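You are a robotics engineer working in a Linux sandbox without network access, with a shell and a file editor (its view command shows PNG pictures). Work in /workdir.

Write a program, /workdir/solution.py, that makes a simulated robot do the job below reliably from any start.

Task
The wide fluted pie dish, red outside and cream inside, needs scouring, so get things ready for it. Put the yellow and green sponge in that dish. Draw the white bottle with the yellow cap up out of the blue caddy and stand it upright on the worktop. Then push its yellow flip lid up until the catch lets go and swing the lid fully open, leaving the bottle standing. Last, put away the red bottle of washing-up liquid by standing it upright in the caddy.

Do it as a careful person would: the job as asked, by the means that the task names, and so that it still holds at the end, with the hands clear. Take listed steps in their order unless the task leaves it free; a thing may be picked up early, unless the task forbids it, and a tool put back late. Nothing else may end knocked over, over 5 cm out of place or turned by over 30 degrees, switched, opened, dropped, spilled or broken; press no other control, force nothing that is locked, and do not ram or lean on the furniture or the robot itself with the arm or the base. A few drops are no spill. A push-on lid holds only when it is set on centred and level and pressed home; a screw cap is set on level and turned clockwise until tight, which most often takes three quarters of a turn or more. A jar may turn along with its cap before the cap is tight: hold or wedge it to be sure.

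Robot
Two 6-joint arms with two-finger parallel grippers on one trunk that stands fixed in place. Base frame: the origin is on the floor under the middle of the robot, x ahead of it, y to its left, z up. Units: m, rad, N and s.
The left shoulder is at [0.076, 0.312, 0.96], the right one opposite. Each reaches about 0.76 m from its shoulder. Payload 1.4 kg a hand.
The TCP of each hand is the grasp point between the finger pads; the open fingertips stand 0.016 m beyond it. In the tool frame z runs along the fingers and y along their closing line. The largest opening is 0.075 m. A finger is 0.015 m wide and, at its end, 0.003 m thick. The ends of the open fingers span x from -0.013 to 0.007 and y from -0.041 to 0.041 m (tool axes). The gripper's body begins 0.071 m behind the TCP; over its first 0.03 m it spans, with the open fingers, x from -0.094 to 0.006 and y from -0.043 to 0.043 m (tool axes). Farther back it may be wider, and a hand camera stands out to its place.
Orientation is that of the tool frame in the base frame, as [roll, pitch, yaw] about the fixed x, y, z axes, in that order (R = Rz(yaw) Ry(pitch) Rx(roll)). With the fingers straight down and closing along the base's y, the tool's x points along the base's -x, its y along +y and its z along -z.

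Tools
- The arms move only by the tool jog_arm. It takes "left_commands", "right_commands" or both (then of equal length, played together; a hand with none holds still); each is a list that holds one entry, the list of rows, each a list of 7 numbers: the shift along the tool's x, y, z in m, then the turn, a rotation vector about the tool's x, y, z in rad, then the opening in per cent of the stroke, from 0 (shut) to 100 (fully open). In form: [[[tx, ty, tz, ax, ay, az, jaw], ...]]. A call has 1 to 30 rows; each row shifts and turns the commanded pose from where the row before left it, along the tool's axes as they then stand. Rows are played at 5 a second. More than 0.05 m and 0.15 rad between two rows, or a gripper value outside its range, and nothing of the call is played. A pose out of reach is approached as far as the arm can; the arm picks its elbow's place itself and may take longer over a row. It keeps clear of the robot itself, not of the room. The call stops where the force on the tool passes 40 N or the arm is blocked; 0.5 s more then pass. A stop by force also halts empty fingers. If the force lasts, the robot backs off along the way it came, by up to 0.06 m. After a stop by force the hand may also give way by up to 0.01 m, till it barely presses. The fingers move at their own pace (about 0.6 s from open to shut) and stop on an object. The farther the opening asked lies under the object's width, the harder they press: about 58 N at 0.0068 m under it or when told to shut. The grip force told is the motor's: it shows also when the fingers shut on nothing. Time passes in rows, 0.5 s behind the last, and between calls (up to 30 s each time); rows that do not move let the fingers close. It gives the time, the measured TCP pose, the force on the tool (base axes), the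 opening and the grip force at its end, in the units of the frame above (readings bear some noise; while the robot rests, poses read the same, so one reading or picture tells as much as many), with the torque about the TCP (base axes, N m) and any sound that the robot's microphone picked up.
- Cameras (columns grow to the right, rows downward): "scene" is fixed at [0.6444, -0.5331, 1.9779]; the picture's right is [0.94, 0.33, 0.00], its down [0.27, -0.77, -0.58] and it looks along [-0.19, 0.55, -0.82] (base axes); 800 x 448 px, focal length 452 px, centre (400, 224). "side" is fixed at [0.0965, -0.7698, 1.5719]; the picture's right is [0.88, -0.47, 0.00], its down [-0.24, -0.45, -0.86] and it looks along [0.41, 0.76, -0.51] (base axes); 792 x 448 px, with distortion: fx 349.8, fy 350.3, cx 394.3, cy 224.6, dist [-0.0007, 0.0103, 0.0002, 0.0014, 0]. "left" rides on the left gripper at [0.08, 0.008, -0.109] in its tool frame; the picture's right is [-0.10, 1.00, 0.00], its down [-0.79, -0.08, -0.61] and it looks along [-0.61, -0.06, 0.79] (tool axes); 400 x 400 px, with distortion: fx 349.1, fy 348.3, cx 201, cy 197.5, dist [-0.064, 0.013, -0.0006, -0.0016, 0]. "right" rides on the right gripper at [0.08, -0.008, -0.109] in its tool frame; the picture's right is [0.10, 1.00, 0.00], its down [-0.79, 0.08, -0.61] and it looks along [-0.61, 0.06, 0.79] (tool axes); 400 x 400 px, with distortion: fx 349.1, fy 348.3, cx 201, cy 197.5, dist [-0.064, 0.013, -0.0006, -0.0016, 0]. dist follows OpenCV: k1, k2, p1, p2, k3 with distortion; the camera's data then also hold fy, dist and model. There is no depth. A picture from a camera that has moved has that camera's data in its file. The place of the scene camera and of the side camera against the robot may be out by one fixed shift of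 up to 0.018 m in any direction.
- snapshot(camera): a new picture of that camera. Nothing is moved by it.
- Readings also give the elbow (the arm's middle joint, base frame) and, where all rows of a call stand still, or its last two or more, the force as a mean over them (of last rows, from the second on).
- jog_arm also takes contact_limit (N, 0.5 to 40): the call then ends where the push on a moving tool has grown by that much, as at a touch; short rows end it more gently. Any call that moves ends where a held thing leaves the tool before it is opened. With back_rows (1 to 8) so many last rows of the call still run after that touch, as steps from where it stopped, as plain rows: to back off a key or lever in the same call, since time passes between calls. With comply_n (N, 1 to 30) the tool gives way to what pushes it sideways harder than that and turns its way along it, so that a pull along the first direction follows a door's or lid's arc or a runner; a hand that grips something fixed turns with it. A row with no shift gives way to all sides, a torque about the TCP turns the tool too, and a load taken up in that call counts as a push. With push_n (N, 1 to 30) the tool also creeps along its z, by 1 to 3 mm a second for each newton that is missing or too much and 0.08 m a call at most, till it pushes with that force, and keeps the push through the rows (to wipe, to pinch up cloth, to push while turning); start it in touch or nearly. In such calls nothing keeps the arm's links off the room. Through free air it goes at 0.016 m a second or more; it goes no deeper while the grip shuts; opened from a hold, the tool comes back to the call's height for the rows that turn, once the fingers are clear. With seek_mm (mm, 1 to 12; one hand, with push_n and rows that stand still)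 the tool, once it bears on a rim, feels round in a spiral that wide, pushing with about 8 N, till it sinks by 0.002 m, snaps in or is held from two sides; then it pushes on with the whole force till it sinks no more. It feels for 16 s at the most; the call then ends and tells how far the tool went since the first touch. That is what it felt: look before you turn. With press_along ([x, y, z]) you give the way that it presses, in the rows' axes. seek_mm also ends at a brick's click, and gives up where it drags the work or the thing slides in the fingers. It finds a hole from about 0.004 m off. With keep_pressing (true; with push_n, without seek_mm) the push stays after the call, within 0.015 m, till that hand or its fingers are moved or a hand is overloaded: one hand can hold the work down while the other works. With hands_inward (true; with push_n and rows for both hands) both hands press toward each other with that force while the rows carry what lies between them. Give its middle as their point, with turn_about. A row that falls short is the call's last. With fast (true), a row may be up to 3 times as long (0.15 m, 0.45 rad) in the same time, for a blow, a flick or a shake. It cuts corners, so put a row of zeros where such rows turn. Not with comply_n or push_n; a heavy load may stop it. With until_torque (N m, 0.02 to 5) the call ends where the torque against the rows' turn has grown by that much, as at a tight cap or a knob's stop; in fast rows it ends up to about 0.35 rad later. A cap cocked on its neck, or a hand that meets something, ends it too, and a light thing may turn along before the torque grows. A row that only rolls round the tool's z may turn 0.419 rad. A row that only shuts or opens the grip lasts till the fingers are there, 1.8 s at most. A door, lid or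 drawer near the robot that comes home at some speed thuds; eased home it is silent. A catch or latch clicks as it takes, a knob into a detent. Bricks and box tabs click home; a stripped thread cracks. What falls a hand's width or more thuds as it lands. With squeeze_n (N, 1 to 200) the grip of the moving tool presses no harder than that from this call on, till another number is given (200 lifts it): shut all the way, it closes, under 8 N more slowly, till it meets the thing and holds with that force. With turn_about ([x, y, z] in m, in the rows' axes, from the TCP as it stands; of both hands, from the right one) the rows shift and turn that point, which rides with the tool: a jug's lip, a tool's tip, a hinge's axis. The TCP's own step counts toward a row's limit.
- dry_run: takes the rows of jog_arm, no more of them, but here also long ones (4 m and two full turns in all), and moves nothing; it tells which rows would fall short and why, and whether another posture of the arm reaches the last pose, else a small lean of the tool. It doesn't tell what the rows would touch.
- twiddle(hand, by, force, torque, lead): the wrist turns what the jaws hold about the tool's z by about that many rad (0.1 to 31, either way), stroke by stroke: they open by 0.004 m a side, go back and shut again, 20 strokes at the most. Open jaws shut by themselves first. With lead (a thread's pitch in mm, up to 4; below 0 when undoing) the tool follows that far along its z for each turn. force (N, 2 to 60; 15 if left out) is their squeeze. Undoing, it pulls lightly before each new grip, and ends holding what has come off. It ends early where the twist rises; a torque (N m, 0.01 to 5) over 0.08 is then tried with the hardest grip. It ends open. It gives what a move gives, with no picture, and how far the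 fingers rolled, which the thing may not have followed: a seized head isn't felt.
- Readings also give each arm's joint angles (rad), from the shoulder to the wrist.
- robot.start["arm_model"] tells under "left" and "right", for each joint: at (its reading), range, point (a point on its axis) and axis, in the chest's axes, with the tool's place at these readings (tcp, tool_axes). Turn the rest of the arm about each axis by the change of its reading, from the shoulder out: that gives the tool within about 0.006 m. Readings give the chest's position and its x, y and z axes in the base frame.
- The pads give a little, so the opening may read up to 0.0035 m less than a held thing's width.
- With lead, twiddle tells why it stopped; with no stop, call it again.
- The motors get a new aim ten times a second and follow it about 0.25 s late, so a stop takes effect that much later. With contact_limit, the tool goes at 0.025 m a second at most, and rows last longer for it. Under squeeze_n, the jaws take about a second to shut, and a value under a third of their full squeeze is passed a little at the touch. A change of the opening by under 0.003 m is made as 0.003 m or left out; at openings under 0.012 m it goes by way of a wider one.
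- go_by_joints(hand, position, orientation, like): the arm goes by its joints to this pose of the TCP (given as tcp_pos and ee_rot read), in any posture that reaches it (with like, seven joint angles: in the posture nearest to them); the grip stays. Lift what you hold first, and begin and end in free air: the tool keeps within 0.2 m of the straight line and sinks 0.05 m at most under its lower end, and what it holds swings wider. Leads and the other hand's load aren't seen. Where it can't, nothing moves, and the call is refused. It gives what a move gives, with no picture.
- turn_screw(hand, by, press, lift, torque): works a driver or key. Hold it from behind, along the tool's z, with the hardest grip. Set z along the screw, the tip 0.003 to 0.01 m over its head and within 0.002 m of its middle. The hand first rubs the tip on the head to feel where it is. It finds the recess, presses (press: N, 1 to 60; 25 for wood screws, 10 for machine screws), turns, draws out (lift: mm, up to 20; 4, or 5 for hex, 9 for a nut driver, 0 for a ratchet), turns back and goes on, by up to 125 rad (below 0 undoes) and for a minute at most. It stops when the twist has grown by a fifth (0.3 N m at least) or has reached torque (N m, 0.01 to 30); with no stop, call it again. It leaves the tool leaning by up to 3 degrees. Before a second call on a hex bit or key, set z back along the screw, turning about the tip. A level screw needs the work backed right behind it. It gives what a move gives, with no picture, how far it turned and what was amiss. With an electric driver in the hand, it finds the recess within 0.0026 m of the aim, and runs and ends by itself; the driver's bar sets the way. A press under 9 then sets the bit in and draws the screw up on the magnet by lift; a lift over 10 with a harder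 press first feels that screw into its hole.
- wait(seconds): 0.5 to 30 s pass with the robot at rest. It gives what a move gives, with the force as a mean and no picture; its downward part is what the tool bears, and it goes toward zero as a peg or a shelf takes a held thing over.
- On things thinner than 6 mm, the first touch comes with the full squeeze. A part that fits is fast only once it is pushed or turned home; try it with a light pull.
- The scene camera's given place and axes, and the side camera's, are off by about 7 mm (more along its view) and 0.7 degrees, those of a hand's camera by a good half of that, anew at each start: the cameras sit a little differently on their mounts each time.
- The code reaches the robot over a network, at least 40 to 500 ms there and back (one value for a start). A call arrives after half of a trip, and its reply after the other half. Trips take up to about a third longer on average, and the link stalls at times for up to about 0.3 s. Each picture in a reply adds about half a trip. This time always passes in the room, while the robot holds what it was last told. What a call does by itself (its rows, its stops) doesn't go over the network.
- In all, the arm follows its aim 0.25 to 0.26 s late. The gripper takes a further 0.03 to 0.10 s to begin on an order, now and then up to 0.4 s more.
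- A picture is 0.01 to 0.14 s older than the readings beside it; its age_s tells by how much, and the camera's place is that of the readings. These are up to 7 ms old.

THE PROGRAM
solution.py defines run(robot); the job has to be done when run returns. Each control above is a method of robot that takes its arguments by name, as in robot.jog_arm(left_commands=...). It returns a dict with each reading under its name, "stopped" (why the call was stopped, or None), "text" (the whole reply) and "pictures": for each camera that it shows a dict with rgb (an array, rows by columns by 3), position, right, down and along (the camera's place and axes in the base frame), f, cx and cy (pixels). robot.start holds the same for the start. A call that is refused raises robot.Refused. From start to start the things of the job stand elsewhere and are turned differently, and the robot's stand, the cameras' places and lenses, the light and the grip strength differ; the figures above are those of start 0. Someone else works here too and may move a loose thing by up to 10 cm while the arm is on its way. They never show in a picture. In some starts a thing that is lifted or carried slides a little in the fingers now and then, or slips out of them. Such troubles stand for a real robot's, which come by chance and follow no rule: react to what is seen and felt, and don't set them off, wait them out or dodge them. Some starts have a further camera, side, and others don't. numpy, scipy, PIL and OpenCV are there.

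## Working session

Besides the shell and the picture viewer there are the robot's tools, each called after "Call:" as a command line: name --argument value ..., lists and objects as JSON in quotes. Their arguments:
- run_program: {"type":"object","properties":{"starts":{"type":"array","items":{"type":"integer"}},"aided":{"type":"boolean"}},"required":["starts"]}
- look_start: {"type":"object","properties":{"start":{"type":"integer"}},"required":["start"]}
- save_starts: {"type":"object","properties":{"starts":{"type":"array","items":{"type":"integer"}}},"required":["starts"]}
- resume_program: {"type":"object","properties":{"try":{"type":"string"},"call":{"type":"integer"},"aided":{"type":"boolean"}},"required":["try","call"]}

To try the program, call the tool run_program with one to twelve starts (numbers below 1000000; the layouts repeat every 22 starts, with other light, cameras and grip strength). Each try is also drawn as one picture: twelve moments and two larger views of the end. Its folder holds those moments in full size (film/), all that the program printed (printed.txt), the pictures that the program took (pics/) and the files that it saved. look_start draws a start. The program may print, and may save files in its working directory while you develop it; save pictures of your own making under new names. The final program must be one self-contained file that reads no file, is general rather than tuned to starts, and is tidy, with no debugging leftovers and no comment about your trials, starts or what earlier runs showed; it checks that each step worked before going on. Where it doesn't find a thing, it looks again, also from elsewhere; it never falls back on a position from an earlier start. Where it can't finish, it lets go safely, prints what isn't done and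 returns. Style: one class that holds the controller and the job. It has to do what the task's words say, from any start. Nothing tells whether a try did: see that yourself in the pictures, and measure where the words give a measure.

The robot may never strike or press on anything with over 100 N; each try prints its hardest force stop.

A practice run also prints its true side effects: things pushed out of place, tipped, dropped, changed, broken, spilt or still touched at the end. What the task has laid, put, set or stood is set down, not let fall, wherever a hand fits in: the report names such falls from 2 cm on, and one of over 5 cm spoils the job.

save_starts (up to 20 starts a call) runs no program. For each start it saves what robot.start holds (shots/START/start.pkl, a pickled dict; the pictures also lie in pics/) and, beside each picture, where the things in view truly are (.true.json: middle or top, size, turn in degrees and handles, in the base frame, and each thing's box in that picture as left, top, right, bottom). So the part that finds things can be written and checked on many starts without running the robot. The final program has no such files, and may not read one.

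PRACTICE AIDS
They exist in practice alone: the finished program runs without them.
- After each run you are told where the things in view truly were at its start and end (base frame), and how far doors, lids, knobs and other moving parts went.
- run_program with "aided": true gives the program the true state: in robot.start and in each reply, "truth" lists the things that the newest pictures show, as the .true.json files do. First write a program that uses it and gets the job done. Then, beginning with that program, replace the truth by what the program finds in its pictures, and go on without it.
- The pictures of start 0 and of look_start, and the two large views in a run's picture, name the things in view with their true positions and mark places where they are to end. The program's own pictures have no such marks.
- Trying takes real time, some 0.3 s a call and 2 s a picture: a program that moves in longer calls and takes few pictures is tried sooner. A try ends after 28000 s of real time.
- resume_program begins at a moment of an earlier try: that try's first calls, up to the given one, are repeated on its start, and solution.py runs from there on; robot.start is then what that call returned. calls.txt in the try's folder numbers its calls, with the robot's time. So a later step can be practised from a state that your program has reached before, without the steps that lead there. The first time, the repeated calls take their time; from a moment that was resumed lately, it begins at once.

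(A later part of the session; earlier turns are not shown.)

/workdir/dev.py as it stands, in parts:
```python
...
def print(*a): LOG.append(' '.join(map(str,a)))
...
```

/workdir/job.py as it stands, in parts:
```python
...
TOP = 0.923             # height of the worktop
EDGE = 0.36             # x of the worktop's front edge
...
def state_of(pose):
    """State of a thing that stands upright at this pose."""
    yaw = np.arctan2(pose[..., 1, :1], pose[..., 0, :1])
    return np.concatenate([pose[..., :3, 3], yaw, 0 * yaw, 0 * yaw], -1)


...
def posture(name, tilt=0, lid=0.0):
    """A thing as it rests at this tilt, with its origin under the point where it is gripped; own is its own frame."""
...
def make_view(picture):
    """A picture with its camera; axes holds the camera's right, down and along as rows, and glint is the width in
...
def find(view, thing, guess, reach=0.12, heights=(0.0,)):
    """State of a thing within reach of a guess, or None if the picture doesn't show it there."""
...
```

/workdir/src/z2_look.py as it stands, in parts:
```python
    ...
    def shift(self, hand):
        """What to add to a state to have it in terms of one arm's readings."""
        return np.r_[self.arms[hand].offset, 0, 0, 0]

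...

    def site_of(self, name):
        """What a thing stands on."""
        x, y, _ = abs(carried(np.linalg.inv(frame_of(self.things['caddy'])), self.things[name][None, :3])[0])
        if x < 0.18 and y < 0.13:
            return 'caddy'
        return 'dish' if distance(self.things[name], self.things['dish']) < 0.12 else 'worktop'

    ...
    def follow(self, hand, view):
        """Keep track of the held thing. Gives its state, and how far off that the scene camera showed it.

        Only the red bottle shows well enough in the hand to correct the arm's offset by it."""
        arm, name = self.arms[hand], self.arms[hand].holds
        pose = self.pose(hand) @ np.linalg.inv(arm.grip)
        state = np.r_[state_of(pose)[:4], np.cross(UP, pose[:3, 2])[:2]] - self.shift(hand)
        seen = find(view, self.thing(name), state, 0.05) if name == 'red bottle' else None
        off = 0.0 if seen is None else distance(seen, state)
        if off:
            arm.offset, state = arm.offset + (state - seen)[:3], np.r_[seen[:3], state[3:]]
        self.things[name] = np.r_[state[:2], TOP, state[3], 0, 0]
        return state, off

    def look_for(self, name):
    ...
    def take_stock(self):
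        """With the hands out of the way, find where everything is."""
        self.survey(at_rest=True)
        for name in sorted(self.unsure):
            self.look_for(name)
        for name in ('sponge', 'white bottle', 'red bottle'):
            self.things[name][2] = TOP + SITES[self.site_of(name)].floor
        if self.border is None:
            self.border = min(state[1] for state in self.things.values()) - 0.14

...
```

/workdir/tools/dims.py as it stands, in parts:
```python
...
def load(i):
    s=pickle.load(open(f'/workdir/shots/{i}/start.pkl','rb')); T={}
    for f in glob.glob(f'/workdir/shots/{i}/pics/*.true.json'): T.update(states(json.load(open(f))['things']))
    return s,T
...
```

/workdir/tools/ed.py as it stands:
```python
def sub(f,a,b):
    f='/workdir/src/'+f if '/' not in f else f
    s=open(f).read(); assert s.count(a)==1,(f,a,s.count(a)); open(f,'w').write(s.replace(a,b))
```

```bash
cd /workdir && cat src/z3_plan.py src/z4_steps.py
```

```text
    # ---- planning; a world maps the things' names to their states, or to stacks of states that they may come to have

    def blocks(self, hand, world, without=None):
        """What an arm has to keep clear of on the worktop."""
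        found = [(state, block) for name, state in world.items() if name != without for block in self.thing(name).blocks]
        if self.border is not None:
            found.append((np.array([EDGE + 1, self.border - 1, 0, 0, 0, 0]), [0.97, 1, 0.001, 0.09, 0, 0]))
        return [(state + self.shift(hand), block) for state, block in found]

    def margin(self, hand, joints, opening, blocks, weight=0.0, first=0):
        """How clear the arm is of the blocks, of its joints' ends and, from its first ball on, of the furniture."""
        centres, radii = arm_balls(hand, joints, opening)
        centres = centres - self.arms[hand].offset * UP
        aims = joints - yielding(hand, joints, -weight * UP) if weight else joints
        return np.min([room(centres, radii, blocks), 0.15 * slack(aims),
                       room(centres[..., first:, :], radii[first:], FURNITURE)], 0)

    def load_margin(self, hand, thing, poses, blocks):
        return room(carried(poses, thing.hull) - self.arms[hand].offset * UP, 0.0, blocks)

    def handling_margins(self, hand, thing, blocks, pose, laden):
        """Margins of the open hand on its way to or from a pose on a thing, and of poses in which it carries that."""
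        empty = np.stack([backed(pose, way) for way in (0, 0.045, 0.1)])
        return [*self.margin(hand, inverse(hand, empty), STROKE, blocks, 0, 2 * len(FINGER_BALLS)),
                *self.margin(hand, inverse(hand, laden), thing.width, blocks, thing.weight, 2 * len(FINGER_BALLS))]

    def lid_margins(self, world, choice):
        left, right = (world['white bottle'] + self.shift(hand) for hand in ('left', 'right'))
        holds = inverse('left', np.stack([backed(holding(left, choice), way) for way in (0, 0.06, 0.125)]))
        touches = [([0, -0.085, 0.21], 0.0), ([0, -0.02, 0.26], 0.0), lid_arc(0.0), lid_arc(165 * DEG)]
        flips = inverse('right', np.stack([touching(right, choice, *touch) for touch in touches]))
        centres, radii = arm_balls('left', holds[0], STROKE)
        return [*self.margin('left', holds, STROKE, self.blocks('left', world, 'white bottle')),
                *self.margin('right', flips, 0.0, self.blocks('right', world, 'white bottle')),
                *apart(arm_balls('right', flips, 0.0), (centres + (right - left)[..., None, :3], radii))]

    def origin(self, hand, world, site):
        return world.get(site, np.array([0, 0, TOP, 0, 0, 0])) + self.shift(hand)

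    def rate_legs(self, legs, choices):
        """Margins and dislike of choices for carrying things leg by leg; a leg is (thing, hand, site)."""
        world, sites, margins, dislike = dict(self.things), {}, [], 0
        for (name, hand, site), choice in zip(legs, np.split(choices, len(legs), 1)):
            thing, state = self.thing(name), world[name] + self.shift(hand)
            blocks, grip = self.blocks(hand, world, name), self.arms[hand].grip
            if sites or self.arms[hand].holds != name:
                pose, lift = grip_on(thing, state, choice[:, :4]), SITES[sites.get(name, self.site_of(name))].lift
                laden = np.stack([shifted(pose, part * lift * UP) for part in (0.5, 1)])
                margins += self.handling_margins(hand, thing, blocks, pose, laden)
                grip = held_as(thing, state, choice[:, :4])
            hover, end = landing(name, site, self.origin(hand, world, site), grip, choice[:, 4:])
            descent = np.linspace(hover, end, 4)
            margins += self.handling_margins(hand, thing, blocks, end @ grip, descent @ grip)
            margins += [*self.load_margin(hand, thing, descent, blocks)]
            world[name], sites[name] = state_of(end) - self.shift(hand), site
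            if site == 'worktop':
                margins.append(self.load_margin(hand, thing, end, solid(blocks)) - 0.02)
                if name == 'white bottle':
                    margins += self.lid_margins(world, np.tile(np.mean(LID_CHOICES, 1), (len(choice), 1)))
            _, _, roll, off, x, y, lean, short, _ = choice.T
            dislike = dislike + (roll / 0.35) ** 2 + (off / 0.05) ** 2 + (lean / 0.7) ** 2 + short
            if site == 'dish':
                dislike = dislike + (x * x + y * y) / 0.06 ** 2
        return margins, dislike

    def rate_raising(self, hand, name, choices):
        """Margins and dislike of choices for standing a tipped bottle up."""
        thing, upright, blocks = self.thing(name), posture(name), self.blocks(hand, self.things, name)
        steps = [raising(thing, self.known(hand, name), choices, part) for part in np.linspace(0, 1, 5)]
        owns, tools = map(np.array, zip(*steps))
        balls = carried(np.linalg.inv(owns) @ tools, HAND_BALLS[:, :3]) + TOP * UP
        margins = [*self.handling_margins(hand, posture(name), blocks, tools[0], tools[1:3]),
                   *self.handling_margins(hand, posture(name), blocks, tools[-1], tools[3:]),
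                   *room(balls, HAND_BALLS[:, 3], [(np.zeros(4), block) for block in upright.blocks]),
                   self.load_margin(hand, upright, owns[-1], blocks) + 0.01, owns[-1, :, 0, 3] - EDGE - 0.035]
        _, _, _, swing, drag = choices.T
        pivot = np.linalg.norm(Rotation.from_matrix((np.linalg.inv(tools[0]) @ owns[0] @ np.linalg.inv(owns[-1]) @ tools[-1])[:, :3, :3]).as_rotvec(), axis=1)
        return margins, (pivot / 2) ** 2 + swing ** 2 + (drag / 0.08) ** 2

    def choose(self, rate, bounds):
        """The choice with the most room and the least dislike, with its cost and its least margin."""
        def cost(choices):
            margins, dislike = rate(choices)
            return crowding(np.array(margins)).sum(0) + dislike

        choice, least = minimise(cost, bounds, self.random, rounds=2 * len(bounds) + 4)
        return SimpleNamespace(choice=choice, cost=least, margin=np.min(rate(choice[None])[0]))

    def plan(self, *legs):
        bounds = [bound for name, _, site in legs for bound in [HEADINGS, *THINGS[name].grips, *SITES[site].bounds, HEADINGS]]
        plan = self.choose(lambda choices: self.rate_legs(legs, choices), bounds)
        plan.legs = legs
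        return plan

    def best_plan(self, name, site, aside=()):
        """Plan to bring a thing to a site: straight, or else after setting it or another thing down elsewhere."""
        plans = [self.plan((name, hand, site)) for hand in BASE]
        if max(plan.margin for plan in plans) < 0.012:
            plans += [self.plan((first, hand, 'worktop'), (name, then, site))
                      for first in (name, *aside) for hand in BASE for then in BASE]
        plan = min(plans, key=lambda plan: plan.cost + 0.7 * len(plan.legs))
        if plan.margin < 0:
            raise RuntimeError(f'there is no room to move the {name}')
        return plan

    # ---- handling

    def close_in(self, hand, name, pose_on, near=0.045, height=None):
        """Bring the open hand to a pose on a thing, which pose_on gives from its state, looking again on the way."""
        arm = self.arms[hand]

        def wanted():
            pose = pose_on(self.known(hand, name))
            ahead = unit(np.cross(pose[:3, 1], UP))
            return frame(pose[:3, 3], turn(ahead * (arm.lean @ ahead)) @ pose[:3, :3])

        arm.lean = np.zeros(3)
        self.travel(hand, backed(wanted(), near + 0.05))
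        change = self.sight(hand, name, 0.06, height)
        if np.linalg.norm(change[:2]) > 0.03 or abs(change[3]) > 25 * DEG:
            raise RuntimeError(f'the {name} is not as it was expected')
        for _ in range(3):
            self.line(hand, backed(wanted(), near))
            if np.linalg.norm(self.sight(hand, name, 0.025, height)[:3]) < 0.008:
                break
        self.line(hand, wanted(), 0.012, np.zeros(3))
        if np.linalg.norm(self.miss(hand)[:2]) > 0.012:
            raise RuntimeError(f'the {hand} hand does not get to the {name}')

    def shut_on(self, hand, name, width, squeeze):
        self.doubt(name)
        self.jaws(hand, 0, squeeze)
        if abs(self.gap(hand) - width) > 0.3 * width:
            raise RuntimeError(f'the {hand} hand has missed the {name}')

    def pick_up(self, plan):
        name, hand, _ = plan.legs[0]
        arm, thing, choice = self.arms[hand], self.thing(name), plan.choice[:4]
        if name == 'sponge':
            choice[0] = nearest(choice[0], self.things[name][3])
        self.close_in(hand, name, lambda state: grip_on(thing, state, choice))
        self.shut_on(hand, name, thing.width, thing.squeeze)
        start, state = self.target(hand), self.known(hand, name)
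        arm.holds, arm.grip = name, held_as(thing, state, choice) @ np.linalg.inv(grip_on(thing, state, choice)) @ start
        arm.spot = carried(np.linalg.inv(arm.grip), thing.middle * UP[None])[0]
        self.bear(hand, thing.weight)
        self.line(hand, shifted(start, 0.025 * UP), 0.005, -thing.weight * UP)
        self.learn(hand)
        self.line(hand, shifted(start, SITES[self.site_of(name)].lift * UP), 0.015)

    def set_down(self, legs):
        """Carry what is held to the first leg's site and stand it there."""
        name, hand, site = legs[0]
        arm = self.arms[hand]
        self.survey()
        for _ in range(3):
            plan = self.plan(*legs)
            if plan.margin < -0.003:
                raise RuntimeError(f'there is no room to set the {name} down')
            hover, end = landing(name, site, self.origin(hand, self.things, site), arm.grip, plan.choice[4:9])
            self.travel(hand, hover @ arm.grip)
            if not self.survey():
                break
        self.settle(hand, 0.004)
        for pose in straight(hover, end, 6)[[1, 4]]:
            self.line(hand, pose @ arm.grip, 0.012, arm.force)
            if self.miss(hand)[2] > 0.025:
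                self.line(hand, hover @ arm.grip, 0.015, arm.force)
                raise RuntimeError(f'the {name} has met something on its way down')
        self.lower(hand, end @ arm.grip)
        self.things[name] = state_of(end) - self.shift(hand)
        self.things[name][2] = TOP + SITES[site].floor
        self.let_go(hand)

    def lower(self, hand, pose):
        """Ease the hand down to a pose and a little beyond, and hand the load over to what it has met."""
        self.line(hand, shifted(pose, -0.015 * UP), 0.006, 0.6 * self.arms[hand].force)
        self.line(hand, shifted(self.target(hand), self.miss(hand) * UP), 0.006, np.zeros(3))

    def let_go(self, hand):
        """Open the hand, draw it back and park it."""
        arm = self.arms[hand]
        arm.holds = arm.grip = None
        self.bear(hand, 0.0)
        self.jaws(hand, STROKE)
        if slack(inverse(hand, backed(self.target(hand), 0.09))) > 0 and self.target(hand)[0, 3] > EDGE - 0.04:
            self.line(hand, backed(self.target(hand), 0.09), 0.015)
        self.park(hand)

    def bring(self, name, site, aside=()):
        """Take a thing one leg further on its way to a site."""
        plan = self.best_plan(name, site, aside)
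        self.legs = plan.legs
        self.pick_up(plan)
        self.set_down(plan.legs)

    def stand_up(self, name):
        """Take a tipped bottle lightly by its cap and raise it onto its foot."""
        plans = {hand: self.choose(lambda choices: self.rate_raising(hand, name, choices), RAISING_CHOICES) for hand in BASE}
        hand, plan = min(plans.items(), key=lambda item: item[1].cost)
        if plan.margin < -0.003:
            raise RuntimeError(f'there is no room to stand the {name} up')
        thing = self.thing(name)
        plan.choice[0] = nearest(plan.choice[0], self.things[name][3] + np.pi / 2)
        self.close_in(hand, name, lambda state: raising(thing, state, plan.choice, 0)[1])
        self.shut_on(hand, name, thing.width, 15)
        self.arms[hand].spot = np.array(thing.spot)
        steps = [raising(thing, self.known(hand, name), plan.choice, part) for part in np.linspace(0, 1, 25)]
        goals = inverse(hand, np.array([tool for _, tool in steps]))
        self.play(hand, goals[1:5], -0.45 * thing.weight * UP)
        self.play(hand, goals[5:], np.zeros(3))
        self.things[name], self.tilts[name] = state_of(steps[-1][0]) - self.shift(hand), 0
        self.let_go(hand)

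    # ---- the flip lid

    def lid_is_open(self):
        return self.lid_swung and self.lid > 135 * DEG

    def open_lid(self):
        """Hold the white bottle with the left hand, and pop its lid and swing it open with the right fingertips."""
        name = 'white bottle'
        plan = self.choose(lambda choices: (self.lid_margins(self.things, choices), lid_dislike(choices)), LID_CHOICES)
        if plan.margin < 0.003:
            return self.bring(name, 'worktop', ['red bottle'])

        def touch(*point_and_pitch):
            self.things[name][3] = np.arctan2(-self.pose('left')[0, 1], self.pose('left')[1, 1])
            return touching(self.known('right', name), plan.choice, *point_and_pitch)

        self.close_in('left', name, lambda state: holding(state, plan.choice), 0.075, plan.choice[0])
        self.shut_on('left', name, 0.046, THINGS[name].squeeze)
        self.jaws('right', 0)
        self.arms['right'].spot = np.array(NAIL)
        self.travel('right', touch([0, -0.085, 0.21]))
        self.sight('right', name, 0.05)
        for _ in range(5):
            if self.lid_is_open():
                break
            if self.lid < 15 * DEG:
                self.pop_lid(touch)
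            else:
                self.swing_lid(touch)
            self.line('right', touch([0, -0.055, 0.21]))
            self.sight('right', name, 0.012)
        self.line('right', touch([0, -0.085, 0.22]))
        self.park('right')
        self.jaws('right', STROKE)
        self.let_go('left')

    def pop_lid(self, touch):
        """Set the fingertips against the collar under the tab and push up, harder and harder, until they come free."""
        for _ in range(3):
            self.line('right', touch([0, -0.033, 0.199]), 0.012)
            self.settle('right', 0.002)
            if np.linalg.norm(self.sight('right', 'white bottle', 0.012)[:3]) < 0.004:
                break
        arm, ahead, push = self.arms['right'], self.target('right')[:3, 2], 12 if self.lid_pushes else 9.5
        self.line('right', touch([0, -0.019, 0.199]), 0.005, -1.5 * ahead)
        self.lid_pushes += 1
        goals = [inverse('right', touch([0, -0.018, 0.204]))] * 20
        self.attempt(lambda: self.play('right', goals, -push * UP - (1.5 + 0.2 * push) * ahead))
        arm.goal, arm.force = self.joints('right'), np.zeros(3)
        self.line('right', shifted(self.pose('right'), -0.035 * ahead), force=np.zeros(3))

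    def swing_lid(self, touch):
        """Reach under the raised lid and follow its arc to a little past its stop."""
        angles = np.linspace(np.clip(self.lid - 25 * DEG, 8 * DEG, 25 * DEG), 165 * DEG, 18)
        point, pitch = lid_arc(angles[0])
        self.line('right', touch(point - [0, 0.012, 0], pitch), 0.01)
        self.play('right', [inverse('right', touch(*lid_arc(angle))) for angle in angles], np.zeros(3))
        self.lid_swung = True
        self.line('right', touch([0, 0.01, 0.255], 25 * DEG), 0.012)
        self.line('right', touch([0, -0.04, 0.24]))

    # ---- the job

    def get_ready(self):
        calibrated = {hand: self.calibrate(hand, self.robot.start['pictures'][hand]) for hand in BASE}
        for hand in BASE:
            self.line(hand, frame([EDGE - 0.09, self.pose(hand)[1, 3], 1.0], pointing(0.0, 80 * DEG)))
            if not calibrated[hand]:
                self.swing(hand, inverse(hand, facing(hand)), inverse(hand, facing(hand, 0.26, 0.34, -10 * DEG)))
                self.calibrate(hand, self.picture(hand))
            self.swing(hand, inverse(hand, facing(hand)))

    def steps_left(self):
        """The steps that are not known to be done, each with its action."""
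        sure = set(THINGS) - self.unsure if len(self.things) == len(THINGS) else ()
        sites = {name: self.site_of(name) for name in sure}
        steps = [
            ('stand the white bottle up again', lambda: self.stand_up('white bottle'), not self.tilts['white bottle']),
            ('stand the red bottle up again', lambda: self.stand_up('red bottle'), not self.tilts['red bottle']),
            ('put the sponge in the dish', lambda: self.bring('sponge', 'dish', ['red bottle']),
             sites.get('sponge') == 'dish' and distance(self.things['sponge'], self.things['dish']) < 0.065),
            ('stand the white bottle on the worktop', lambda: self.bring('white bottle', 'worktop', ['red bottle']),
             sites.get('white bottle') == 'worktop'),
            ('open the flip lid', self.open_lid, self.lid_is_open()),
            ('stand the red bottle in the caddy', lambda: self.bring('red bottle', 'caddy'),
             sites.get('red bottle') == 'caddy')]
        return [(text, action) for text, action, done in steps if not done]

    def work(self):
        """See how things stand and do the first step that is left, until none is."""
        if self.usual_offset is None:
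            self.register()
        self.take_stock()
        for _ in range(10):
            steps = self.steps_left()
            if not steps:
                return
            text, action = steps[0]
            print('Next:', text)
            action()
            self.take_stock()

    def recover(self, failures):
        """After a mishap, draw back the empty hands and set down what is still held: where it was to go; if that
        fails, anywhere on the worktop; and if that fails too, right where it is."""
        for hand in ('right', 'left'):
            if not self.grips(hand):
                self.relax(hand)
                self.forget(hand)
                self.let_go(hand)
        for hand, arm in self.arms.items():
            if arm.holds and failures < 3:
                self.attempt(lambda: self.line(hand, shifted(self.target(hand), 0.02 * UP)))
                self.set_down([(arm.holds, hand, 'worktop')] if failures else self.legs)
            elif arm.holds:
                height = (self.target(hand) @ np.linalg.inv(arm.grip))[2, 3] - arm.offset[2] - TOP
                self.attempt(lambda: self.lower(hand, shifted(self.target(hand), -height * UP)))
                self.let_go(hand)

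    def attempt(self, action):
        """Run an action; tells if it went through."""
        try:
            action()
        except (RuntimeError, self.robot.Refused) as trouble:
            print('Trouble:', trouble)
            return False
        return True

    def run(self):
        self.attempt(self.get_ready)
        for _ in range(10):
            if self.attempt(self.work) or not any(self.attempt(lambda: self.recover(count)) for count in range(5)):
                break
        steps = [text for text, _ in self.steps_left()]
        print('Not done: ' + '; '.join(steps) if steps else 'The job is done.')


def run(robot):
    Job(robot).run()
```

```bash
cd /workdir && cat dev.py tools/devsol.sh tools/show.sh tools/s2.py tools/ed.py tools/build.py tools/mock3.py; ls runs | tail -30
```

```text
import sys,os,pickle,time,copy,glob,traceback
sys.path[:0]=['/workdir','/workdir/tools']
import job
from job import *
from dims import states
np.set_printoptions(precision=4,suppress=True,linewidth=220)
import builtins
LOG=[]
def print(*a): LOG.append(' '.join(map(str,a)))
def say(*a): print(*a); builtins.print(*a)
job.print=say
KEY=dict(white='white bottle',red='red bottle')
LIMIT=6
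def mm(v): return '('+','.join(f'{x*1e3:.0f}' for x in v)+')'
def st(s): return f'({s[0]:.3f},{s[1]:.3f},{s[2]:.3f},{np.degrees(s[3]):.0f})'
class Spy:
    def __init__(s,r): s.r=r; s.start=r.start; s.Refused=r.Refused; s.n=0; s.truth={}; s.T={}; s.log=[]; s.busy=lambda:(); s.note(r.start)
    def note(s,rep):
        t=rep.get('truth')
        if t:
            for x in (t['things'] if isinstance(t,dict) else t):
                o=s.truth.get(x['name'])
                if o and 'centre' in x and x['name'] in('pie dish','carry caddy','sponge','cream cleaner','washing-up liquid') and np.linalg.norm(np.subtract(x['centre'],o['centre']))>0.008 and x['name'] not in s.busy(): say(f'  [{s.n}] MOVED',x['name'],mm(np.subtract(x['centre'],o['centre'])),x.get('tilt'))
                s.truth[x['name']]=x
            s.T={KEY.get(k,k):v for k,v in states(list(s.truth.values())).items()}
        if rep.get('stopped'): say('  !!stopped',s.n,rep['stopped'])
        for k in rep:
            if any(w in k for w in('reach','sound','hear','short','clear')): print('  !!',s.n,k,rep[k])
        s.log.append((s.n,{k:v for k,v in rep.items() if k!='pictures'}))
        return rep
    def __getattr__(s,n):
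        def f(**k):
            rep=getattr(s.r,n)(**k); s.n+=1; return s.note(rep)
        return f
class Dev(Job):
    def __init__(s,robot,resume=None):
        super().__init__(Spy(robot)); s.saved={}; s.resumed=bool(resume); s.robot.busy=lambda:[{'red bottle':'washing-up liquid','white bottle':'cream cleaner'}.get(n,n) for n in s.unsure]
        if resume:
            run,k=resume; old=pickle.load(open(glob.glob(f'/workdir/runs/{run}*')[0]+'/states.pkl','rb'))[k]
            rd=old.pop('reading')|s.reading; arms=old.pop('arms')
            for h in arms: s.arms[h].__dict__.update(arms[h].__dict__)
            s.__dict__.update(old); s.reading=rd; s.robot.n=k; s.resumed=True
            if 'shown' not in old: s.shown={n:(v.copy(),0) for n,v in s.things.items() if n not in s.unsure}
            if s.usual_offset is None and old.get('registered'): s.usual_offset=s.arms['right'].offset*[1,1,0]
    def keep(s):
        d={k:v for k,v in s.__dict__.items() if k not in('robot','saved')}; d['reading']=d['reading']|{'pictures':{}}
        s.saved[s.robot.n]=copy.deepcopy(d)
    def where(s):
        return '>'.join(f.name for f in traceback.extract_stack() if f.filename.endswith('job.py') and f.name not in('run','<lambda>','play','bring','attempt','work','<genexpr>'))
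    def recover(s,*a):
        s.troubles=getattr(s,'troubles',0)+1
        if s.troubles>LIMIT: raise SystemExit('too many troubles')
        super().recover(*a)
    def get_ready(s):
        if not s.resumed: super().get_ready()
    def calibrate(s,h,p):
        r=super().calibrate(h,p); print('  calib',h,r,mm(s.arms[h].mount)); return r
    def play(s,h,*a,**k):
        try: super().play(h,*a,**k)
        finally:
            A=s.arms[h]; P=s.pose(h); G=s.target(h); z=P[:3,2]
            print(f"[{s.robot.n}] {s.reading['time']:.1f} {h[0].upper()} {s.where()} p={mm(P[:3,3])} hp={np.degrees(np.arctan2(z[1],z[0])):.0f},{np.degrees(np.arcsin(-z[2])):.0f} e={mm((P-G)[:3,3])} {np.degrees(np.linalg.norm(turn_between(P,G))):.1f}d aim={mm((A.aim-P)[:3,3])} w={A.model[12]:.1f} gap={s.gap(h)*1e3:.1f}")
            s.keep()
    def jaws(s,h,*a):
        super().jaws(h,*a); print(f"[{s.robot.n}] {s.reading['time']:.1f} {h[0].upper()} jaws {a} gap={s.gap(h)*1e3:.1f} force={s.reading[h+'_grasp_force']} e={mm(s.miss(h))}"); s.keep()
    def look_for(s,n):
        say(f'[{s.robot.n}] look_for',n); super().look_for(n); print(f'[{s.robot.n}] found',st(s.things[n]),s.tilts[n],'true',st(s.robot.T.get(n,np.zeros(4)))); s.keep()
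    def survey(s,*a,**k):
        r=super().survey(*a,**k); T=s.robot.T
        print(f'[{s.robot.n}] survey',r,'unsure',sorted(s.unsure),*[f"{n[0]}{st(v)}"+(f'/{s.tilts[n]}' if s.tilts[n] else '')+(mm((v-T[n])[:2]) if n in T else '') for n,v in s.things.items()])
        if T: print('      TRUE',*[f"{n[0]}{st(v)}" for n,v in T.items()],'tilts',[(n[:5],x.get('tilt')) for n,x in s.robot.truth.items() if x.get('tilt')],'lid',s.robot.truth.get('cream cleaner flip lid',{}).get('now'))
        s.keep(); return r
    def sight(s,h,n,*reach):
        old=job.locate; got=[]
        def loc(*a): r=old(*a); got.append(r); return r
        job.locate=loc
        try: return super().sight(h,n,*reach)
        finally:
            job.locate=old; T=s.robot.T; s.keep()
            if got: print(f'[{s.robot.n}] sight',h[0].upper(),n,st(got[0][0]),f'reach {reach[0]} lean {np.degrees(got[0][0][4:]).round(1)} sup {got[0][1]:.2f}',(f"lid {np.degrees(s.lid):.0f}/{s.robot.truth.get('cream cleaner flip lid',{}).get('now')}" if n[0]=='w' and s.lid_pushes else ''),'offset',mm(s.arms[h].offset),('vs true '+mm((got[0][0]-T[n])[:3])+f' {np.degrees(wrap(got[0][0][3]-T[n][3],np.pi)):.0f}') if n in T else '')
    def follow(s,h,v):
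        r=super().follow(h,v)
        if s.arms[h].holds=='red bottle': print(f'  follow off {r[1]*1e3:.0f} offset',mm(s.arms[h].offset))
        return r
    def plan(s,*legs):
        p=super().plan(*legs)
        if any(a.holds for a in s.arms.values()): print('  replan',legs,p.choice.round(3),f'margin {p.margin*1e3:.0f} cost {p.cost:.2f}')
        return p
    def choose(s,rate,b):
        p=super().choose(rate,b)
        if len(b) in(3,5): print('  choice',p.choice.round(3),f'margin {p.margin*1e3:.0f}')
        return p
    def best_plan(s,*a):
        p=super().best_plan(*a); print('  plan',p.legs,p.choice.round(3),f'margin {p.margin*1e3:.0f} cost {p.cost:.2f}'); return p
def go(robot,resume=None,cls=Dev):
    j=cls(robot,resume)
    try: j.run()
    except SystemExit as e: say(e)
    finally: open('log.txt','w').write('\n'.join(LOG)); LOG.clear(); pickle.dump(j.saved,open('states.pkl','wb')); pickle.dump(j.robot.log,open('log.pkl','wb'))
#!/bin/bash
# usage: devsol.sh [RUN CALL]
cd /workdir; python3 tools/build.py
R=None; [ -n "$1" ] && R="('$1',$2)"
printf "import sys\nsys.path.insert(0,'/workdir')\nimport dev\ndef run(robot): dev.go(robot,$R)\n" > solution.py
#!/bin/bash
# show.sh RUN LO HI : printed lines between two call numbers
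awk -v lo=$2 -v hi=$3 'match($0,/^\[[0-9]+\]/){n=substr($0,2,RLENGTH-2)+0} n>=lo&&n<=hi' $(ls /workdir/runs/$1/log.txt /workdir/runs/$1*/log.txt /workdir/runs/$1*/printed.txt 2>/dev/null | sort -t/ -k5 -s | head -1) | cut -c1-${4:-200}
from dims import *
class R:
    class Refused(Exception): pass
KEY=dict(white='white bottle',red='red bottle')
for i in range(int(sys.argv[1]),int(sys.argv[2])):
    st,T=load(i); r=R(); r.start=st; j=Job(r); j.picture=lambda c:st['pictures'][c]
    t=time.time(); ok={h:j.calibrate(h,st['pictures'][h]) for h in BASE}; t1=time.time()
    j.survey(); t2=time.time()
    o=[]
    for k in T:
        n=KEY.get(k,k)
        if n in j.things:
            e=j.things[n]-T[k]; o.append(f"{k}({e[0]*1e3:3.0f},{e[1]*1e3:3.0f},{np.degrees(wrap(e[3],np.pi)) if k!='dish' else 0:3.0f})")
        else: o.append(k+' MISSING')
    print(i,[ (ok[h],np.round(j.arms[h].mount[:3]*1e3,1).tolist()) for h in BASE],*o,f'{t1-t:.1f} {t2-t1:.1f}',flush=True)
def sub(f,a,b):
    f='/workdir/src/'+f if '/' not in f else f
    s=open(f).read(); assert s.count(a)==1,(f,a,s.count(a)); open(f,'w').write(s.replace(a,b))
import glob,sys
src=''.join(open(f).read() for f in sorted(glob.glob('/workdir/src/*.py')))
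open('/workdir/job.py','w').write(src)
if len(sys.argv)>1: open('/workdir/solution.py','w').write(src)
from dims import *
import job
KEY=dict(white='white bottle',red='red bottle')
class R:
    class Refused(Exception): pass
class M(Job):
    def __init__(s,i,T=None,verbose=False):
        st,T0=load(i); r=R(); r.start=st; super().__init__(r); s.W={KEY.get(k,k):v.copy() for k,v in (T or T0).items()}; s.rows=0; s.calls=0; s.pics=0; s.tl=0.; s.verbose=verbose; s.worst=[]; s.out=[]
    def calibrate(s,h,p): return True
    def go(s,h,p): pass
    def jog(s,h,rows,**o): s.rows+=len(rows); s.calls+=1
    def play(s,h,goals,force=None):
        goals=np.atleast_2d(goals); a=s.arms[h]
        if slack(goals).min()<-0.02: raise RuntimeError('out of reach')
        s.rows+=len(goals)+1; s.calls+=1; a.goal=goals[-1]; P=forward(h,a.goal)[0]; a.aim=P
        if force is not None and force[2]<-6.9: P=shifted(P,0.05*UP); s.tl=31*DEG
        s.reading[h+'_tcp_pos']=P[:3,3]; s.reading[h+'_ee_rot']=Rotation.from_matrix(P[:3,:3]).as_euler('xyz')
        if a.holds: s.W[a.holds]=state_of(P@np.linalg.inv(a.grip))
    def jaws(s,h,o,squeeze=200): s.reading[h+'_finger_gap']=o; s.calls+=1; s.rows+=3
    def shut_on(s,h,n,w,q): s.unsure.add(n); s.reading[h+'_finger_gap']=w
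    def survey(s,at_rest=0):
        s.pics+=1; held={a.holds for a in s.arms.values()}
        for n in s.W:
            s.things[n]=s.W[n].copy()
            if n not in held: s.unsure.discard(n)
        return False
    def sight(s,*a): s.pics+=1; s.lid=s.tl; return np.zeros(4)
    def swing_lid(s,t): super().swing_lid(t); s.tl=150*DEG
    def swing(s,h,*p,**k):
        a=s.arms[h]; c=np.array([a.goal,*p]); q=np.linspace(c[:-1],c[1:],30)
        if s.things:
            b=s.blocks(h,s.things,a.holds); m=s.margin(h,q,s.gap(h),b,a.model[12]).min()
            if a.holds: m=min(m,s.load_margin(h,s.thing(a.holds),forward(h,q)[0]@np.linalg.inv(a.grip),b).min())
            s.out.append(f"{m*1e3:.0f}")
        super().swing(h,*p,**k)
    def best_plan(s,*a):
        p=super().best_plan(*a); s.out.append('|'+'+'.join(f'{n[0]}{h[0].upper()}{t[0]}' for n,h,t in p.legs)+f'({p.margin*1e3:.0f})'); return p
    def choose(s,rate,b):
        p=super().choose(rate,b)
        if len(b)==3: s.out.append(f'[h{p.choice[0]*1e3:.0f} p{p.choice[1]/DEG:.0f} s{p.choice[2]/DEG:.0f} m{p.margin*1e3:.0f} at {s.things["white bottle"][0]:.2f} yaw {s.things["white bottle"][3]/DEG:.0f}]')
        return p
    def open_lid(s): s.out.append('|lid'); super().open_lid()
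def go(i,T=None):
    m=M(i,T); t=time.time()
    job.print=lambda *a:m.out.append('\n     !!'+' '.join(map(str,a))) if a[0] not in('Next:','The job is done.') else 0
    m.run(); print(i,f'{time.time()-t:.0f}s rows {m.rows} calls {m.calls} pics {m.pics}',*m.out,flush=True)
if __name__=='__main__':
    for i in range(int(sys.argv[1]),int(sys.argv[2])): go(i)
015_start0
016_start0
017_start0
018_start1
018_start2
019_start1
020_start1
021_start14
021_start3
021_start34
021_start4
022_start10
022_start11
022_start13
022_start15
022_start34
022_start6
022_start8
022_start9
023_start6
024_start13
025_start6
026_start6
027_start13
028_start6
029_start6
030_start13
031_start12
031_start16
032_start16
```

```bash
cd /workdir && export OMP_NUM_THREADS=1 && (cd tools && (python3 s2.py 0 20 > /tmp/a.txt & python3 s2.py 20 40 > /tmp/b.txt; wait)); cat /tmp/a.txt /tmp/b.txt | sed 's/\[(.*)\]//' | cut -c1-170
```

```text
0  dish( -3,  7,  0) caddy(  1, 14,  0) white( -1, 14, -0) red( -0,  9, -2) sponge( -1, 11,  0) 0.2 7.5
1  dish( 17, 23,  0) caddy( 11, 21,  0) white( 15, 16, -0) red( 12, 17, -4) sponge( 11, 16,  1) 0.2 8.0
2  dish( 14,-60,  0) caddy(  4,-37,  2) white(  2,-54, -0) red( -0,-63, -2) sponge( -2,-54,  2) 0.2 7.4
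3  dish( -8,  4,  0) caddy( -5, -3, -0) white( -5, -6,  0) red MISSING sponge( -3,  1,  0) 0.2 7.4
4  dish( 17, -2,  0) caddy( 11, -2,  0) white( 12, -5, -0) red( 10, -6,  6) sponge( 11, -5, -0) 0.2 7.7
5  dish( 28,-28,  0) caddy( 28, -8, -0) white( 30,-19, -0) red( 27,-24,  8) sponge( 25,-18,  0) 0.1 7.2
6  dish( -4, -1,  0) caddy( -7, -3, -0) white( -4, -9, -0) red( -6, -8, -2) sponge(-10, -8,  1) 0.1 7.5
7  dish(  4, -0,  0) caddy(  9,  8, -0) white(  7, 15, -0) red(  5,  3,  3) sponge(  5,  5, -0) 0.1 7.3
8  dish(  2,  1,  0) caddy(  5,  7,  0) white(  3,  9,  0) red(  4,  3, -1) sponge(  5,  1, -0) 0.1 5.0
9  dish(-20, 25,  0) caddy(-24, 25,  0) white(-18, 25,  0) red(-18, 19,  1) sponge(-22, 22,  1) 0.1 4.8
10  dish(-16, -9,  0) caddy(-15,-11, -1) white(-14,-15, -0) red(-18,-13,-10) sponge(-18,-12,  1) 0.1 4.4
11  dish( 17, 12,  0) caddy( 15, 22, -0) white( 17, 23,  0) red( 12, 16,  0) sponge( 13, 18, -0) 0.1 4.3
12  dish( 14,-11,  0) caddy( 13,-11, -1) white(  9,-14, -0) red(  3,-13, 15) sponge(  5, -8, -0) 0.1 4.6
13  dish( -3,-17,  0) caddy(  3,-17, -1) white(  4,-19, -0) red( -5,-20, -4) sponge( -2,-18,  0) 0.1 4.6
14  dish( -3, 13,  0) caddy( -1,  6, -0) white(  1,  5, -0) red( -1, 11,  1) sponge(  0,  7,  1) 0.1 4.6
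15  dish( 21,  7,  0) caddy( 18,  5,  0) white( 19, -3, -0) red( 20,  0,  2) sponge( 18,  1,  1) 0.1 5.1
16  dish(  7, 38,  0) caddy(  5, 23,  0) white(  7, 25, -0) red(  8, 41, -8) sponge( 11, 34,  1) 0.1 4.3
17  dish(  6,-17,  0) caddy( 11,-12, -0) white( 11,-13, -0) red(  8,-13, -1) sponge(  9,-11, -0) 0.1 4.9
18  dish( -8,  9,  0) caddy( -6, 24, -0) white( -7, 27,  0) red( -8, 11, -1) sponge( -8, 14,  0) 0.1 4.5
19  dish(  1, 16,  0) caddy(  0, 38,  1) white(  4, 50,  0) red(  1, 27,  3) sponge( -1, 31, -0) 0.1 4.2
20  dish( 11,-29,  0) caddy(  6,-18, -0) white(  7,-24, -0) red(  4,-30, -2) sponge(  4,-24, -0) 0.2 6.8
21  dish( 13, 25,  0) caddy(  7, 42, -1) white(  2, 49, -0) red(  3, 28,  1) sponge(  2, 36, -1) 0.1 6.7
22  dish(  0, 11,  0) caddy( -7,  8,  1) white(-11,  6,  0) red( -4,  4, 10) sponge( -7,  7,  1) 0.2 7.4
23  dish(  7, -7,  0) caddy(  6, -6,  0) white(  8, -3,  0) red(  8, -3, -2) sponge(  6, -3, -0) 0.1 7.4
24  dish( 17,  2,  0) caddy( 15,  2,  0) white( 16, -2, -0) red( 16,  5,  6) sponge( 15,  1,  2) 0.2 7.2
25  dish(  0, -1,  0) caddy( -1, 11, -0) white( -2, 14, -0) red( -3,  4,  2) sponge( -3,  5,  1) 0.1 6.6
26  dish( -2, -9,  0) caddy( -1, -9, -1) white( -1,-14, -0) red( -7,-12,-10) sponge( -6,-12, -1) 0.1 7.8
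27  dish( 28,-43,  0) caddy( 19,-26,  0) white( 18,-40, -0) red( 15,-59,  9) sponge( 13,-45,  1) 0.2 6.4
28  dish( 15,-16,  0) caddy(  9, -6, -0) white( 13,-19, -0) red(  8,-23, -5) sponge(  5,-17,  1) 0.1 5.2
29  dish(  6,  1,  0) caddy(  4, 12, -0) white(  3, 14, -0) red(  0,  3, -2) sponge(  0,  8, -0) 0.1 4.8
30  dish(  3,-19,  0) caddy(  3,-21, -1) white(  3,-22, -0) red( -4,-20, -2) sponge( -3,-20,  1) 0.1 4.8
31  dish(-15,  8,  0) caddy(-19, 23,  1) white(-16, 28,  0) red(-14, 12,  2) sponge(-16, 17, -0) 0.1 4.8
32  dish( 27, -9,  0) caddy( 26, -5, -0) white( 24, -4,  0) red( 20, -4, -3) sponge( 23, -5, -0) 0.1 4.5
33  dish( 19,-10,  0) caddy( 24, -3, -0) white( 28,-10, -0) red( 22,-12, -2) sponge( 21, -9, -0) 0.1 4.4
34  dish(  1,-37,  0) caddy( -2,-20, -0) white( -6,-29, -0) red( -8,-31, 11) sponge MISSING 0.1 4.5
35  dish( -8, -4,  0) caddy( -3, -0,  0) white(  1, -3, -0) red( -4, -4,  2) sponge( -4, -3,  1) 0.1 4.6
36  dish(-13, -5,  0) caddy(-16,-11, -0) white(-16,-15,  0) red(-16,-11, -3) sponge(-18,-13,  1) 0.1 4.7
37  dish( -3, -8,  0) caddy( -8,-11,  0) white( -8,-17,  0) red( -7,-15,  2) sponge( -9,-15, -0) 0.1 4.7
38  dish( 16, 28,  0) caddy( 11, 40,  0) white( 12, 42,  0) red(  6, 29, -3) sponge(  7, 33,  1) 0.1 4.6
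39  dish( 12,-25,  0) caddy(  9,-13, -2) white( 13,-22, -0) red(  8,-38, -1) sponge(  4,-25,  0) 0.1 4.2
```

```bash
cd /workdir && ls shots/3 shots/3/pics; cat tools/dims.py | head -40
```

```text
shots/3:
pics
start.pkl

shots/3/pics:
000_left.json
000_left.png
000_left.true.json
000_right.json
000_right.png
000_right.true.json
000_scene.json
000_scene.png
000_scene.true.json
000_side.json
000_side.png
000_side.true.json
import sys,pickle,json,time,glob; sys.path[:0]=['/workdir/tools','/workdir']
from job import *; from mont import mont
np.set_printoptions(precision=4,suppress=True,linewidth=200)
NAMES=dict(dish='pie dish',caddy='carry caddy',white='cream cleaner',red='washing-up liquid')
def states(things):
    d={x['name']:x for x in things}; T={}
    for k,n in NAMES.items():
        if n in d: x=d[n]; T[k]=np.array([*x['centre'][:2],x['foot_top_z'][0],np.radians(x['yaw']),0,0])
    if 'sponge' in d:
        c=np.array(d['sponge']['corners']); e=[c[1]-c[0],c[2]-c[1]]; e=max(e,key=lambda v:np.hypot(v[0],v[1]))
        T['sponge']=np.array([*d['sponge']['centre'][:2],d['sponge']['centre'][2]-0.016,np.arctan2(e[1],e[0]),0,0])
    return T
def load(i):
    s=pickle.load(open(f'/workdir/shots/{i}/start.pkl','rb')); T={}
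    for f in glob.glob(f'/workdir/shots/{i}/pics/*.true.json'): T.update(states(json.load(open(f))['things']))
    return s,T
def draw(v,items,sc=1):
    rgb=v.rgb.copy(); rgb[...,0]+=50*(1-v.clear)
    im=cv2.resize(rgb.clip(0,255).astype(np.uint8),None,fx=sc,fy=sc,interpolation=cv2.INTER_CUBIC)
    for shape,st in items:
        sp,n,_=outline(v,shape,st)
        for u in (project(v,placed(st,sp))+0.5)*sc-0.5: cv2.circle(im,(round(u[0]),round(u[1])),1,(0,255,0),-1)
    return im
```

View /workdir/shots/3/pics/000_scene.png

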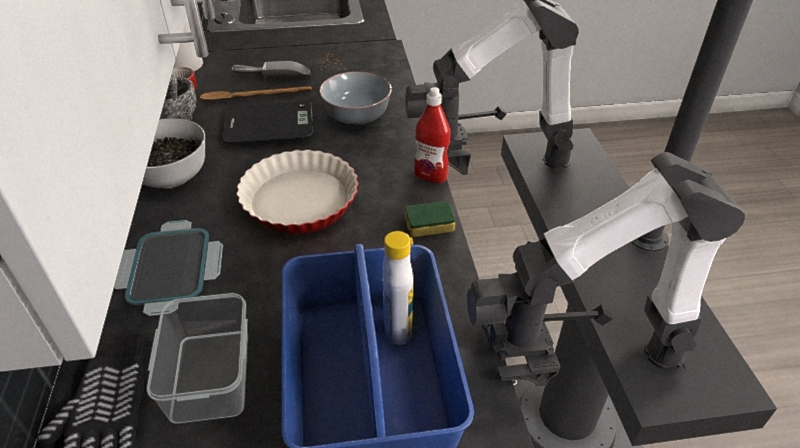

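```bash
cd /workdir/tools && cat > /tmp/t.py <<'E'
from dims import *
import job
st,T=load(3); v=make_view(st['pictures']['scene']); print(T['red'])
os=job.search; of=job.fit
def s(*a): r=os(*a); print('search',r); return r
def f(*a): r=of(*a); print('fit',r); return r
job.search=s; job.fit=f
print(find(v,posture('red bottle'),np.array([EDGE + 0.27, -0.05, TOP, -np.pi / 2, 0, 0]),0.65))
print(find(v,posture('red bottle'),T['red']))
E
PYTHONPATH=. python3 /tmp/t.py
```

```text
Traceback (most recent call last):
  File "/tmp/t.py", line 1, in <module>
    from dims import *
  File "/workdir/tools/dims.py", line 2, in <module>
    from job import *; from mont import mont
    ^^^^^^^^^^^^^^^^^
  File "/workdir/job.py", line 10, in <module>
    import cv2
ModuleNotFoundError: No module named 'cv2'
```

```bash
cd /workdir && cat > /tmp/e.py <<'E'
import sys; sys.path.insert(0,'/workdir/tools')
from ed import sub
sub('z2_look.py','''        arm, name = self.arms[hand], self.arms[hand].holds
        pose = self.pose(hand) @ np.linalg.inv(arm.grip)
        state = np.r_[state_of(pose)[:4], np.cross(UP, pose[:3, 2])[:2]] - self.shift(hand)
        seen =''','''        arm, name, state = self.arms[hand], self.arms[hand].holds, self.held_state(hand)
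        seen =''')
sub('z2_look.py','''        self.things[name] = np.r_[state[:2], TOP, state[3], 0, 0]
        return state, off
''','''        self.put(name, state)
        return state, off
''')
sub('z2_look.py','''    def site_of(self, name):''','''    def held_state(self, hand):
        """State of the held thing, going by the arm's readings."""
        pose = self.pose(hand) @ np.linalg.inv(self.arms[hand].grip)
        return np.r_[state_of(pose)[:4], np.cross(UP, pose[:3, 2])[:2]] - self.shift(hand)

    def put(self, name, state):
        """Take a thing as resting on whatever is under this state."""
        self.things[name] = np.r_[state[:4], 0, 0]
        self.things[name][2] = TOP + SITES[self.site_of(name)].floor

    def site_of(self, name):''')
sub('z2_look.py','''            self.things[name][2] = TOP + SITES[self.site_of(name)].floor
        if self.border''','''            self.put(name, self.things[name])
        if self.border''')
sub('z4_steps.py','''        self.things[name] = state_of(end) - self.shift(hand)
        self.things[name][2] = TOP + SITES[site].floor
''','')
sub('z4_steps.py','''        arm.holds = arm.grip = None
''','''        if arm.holds:
            self.put(arm.holds, self.held_state(hand))
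        arm.holds = arm.grip = None
''')
E
grep -n "def lower" src/*.py; python3 /tmp/e.py; tools/devsol.sh; cat solution.py
```

```text
src/z4_steps.py:70:    def lower(self, hand, pose):
import sys
sys.path.insert(0,'/workdir')
import dev
def run(robot): dev.go(robot,None)
```

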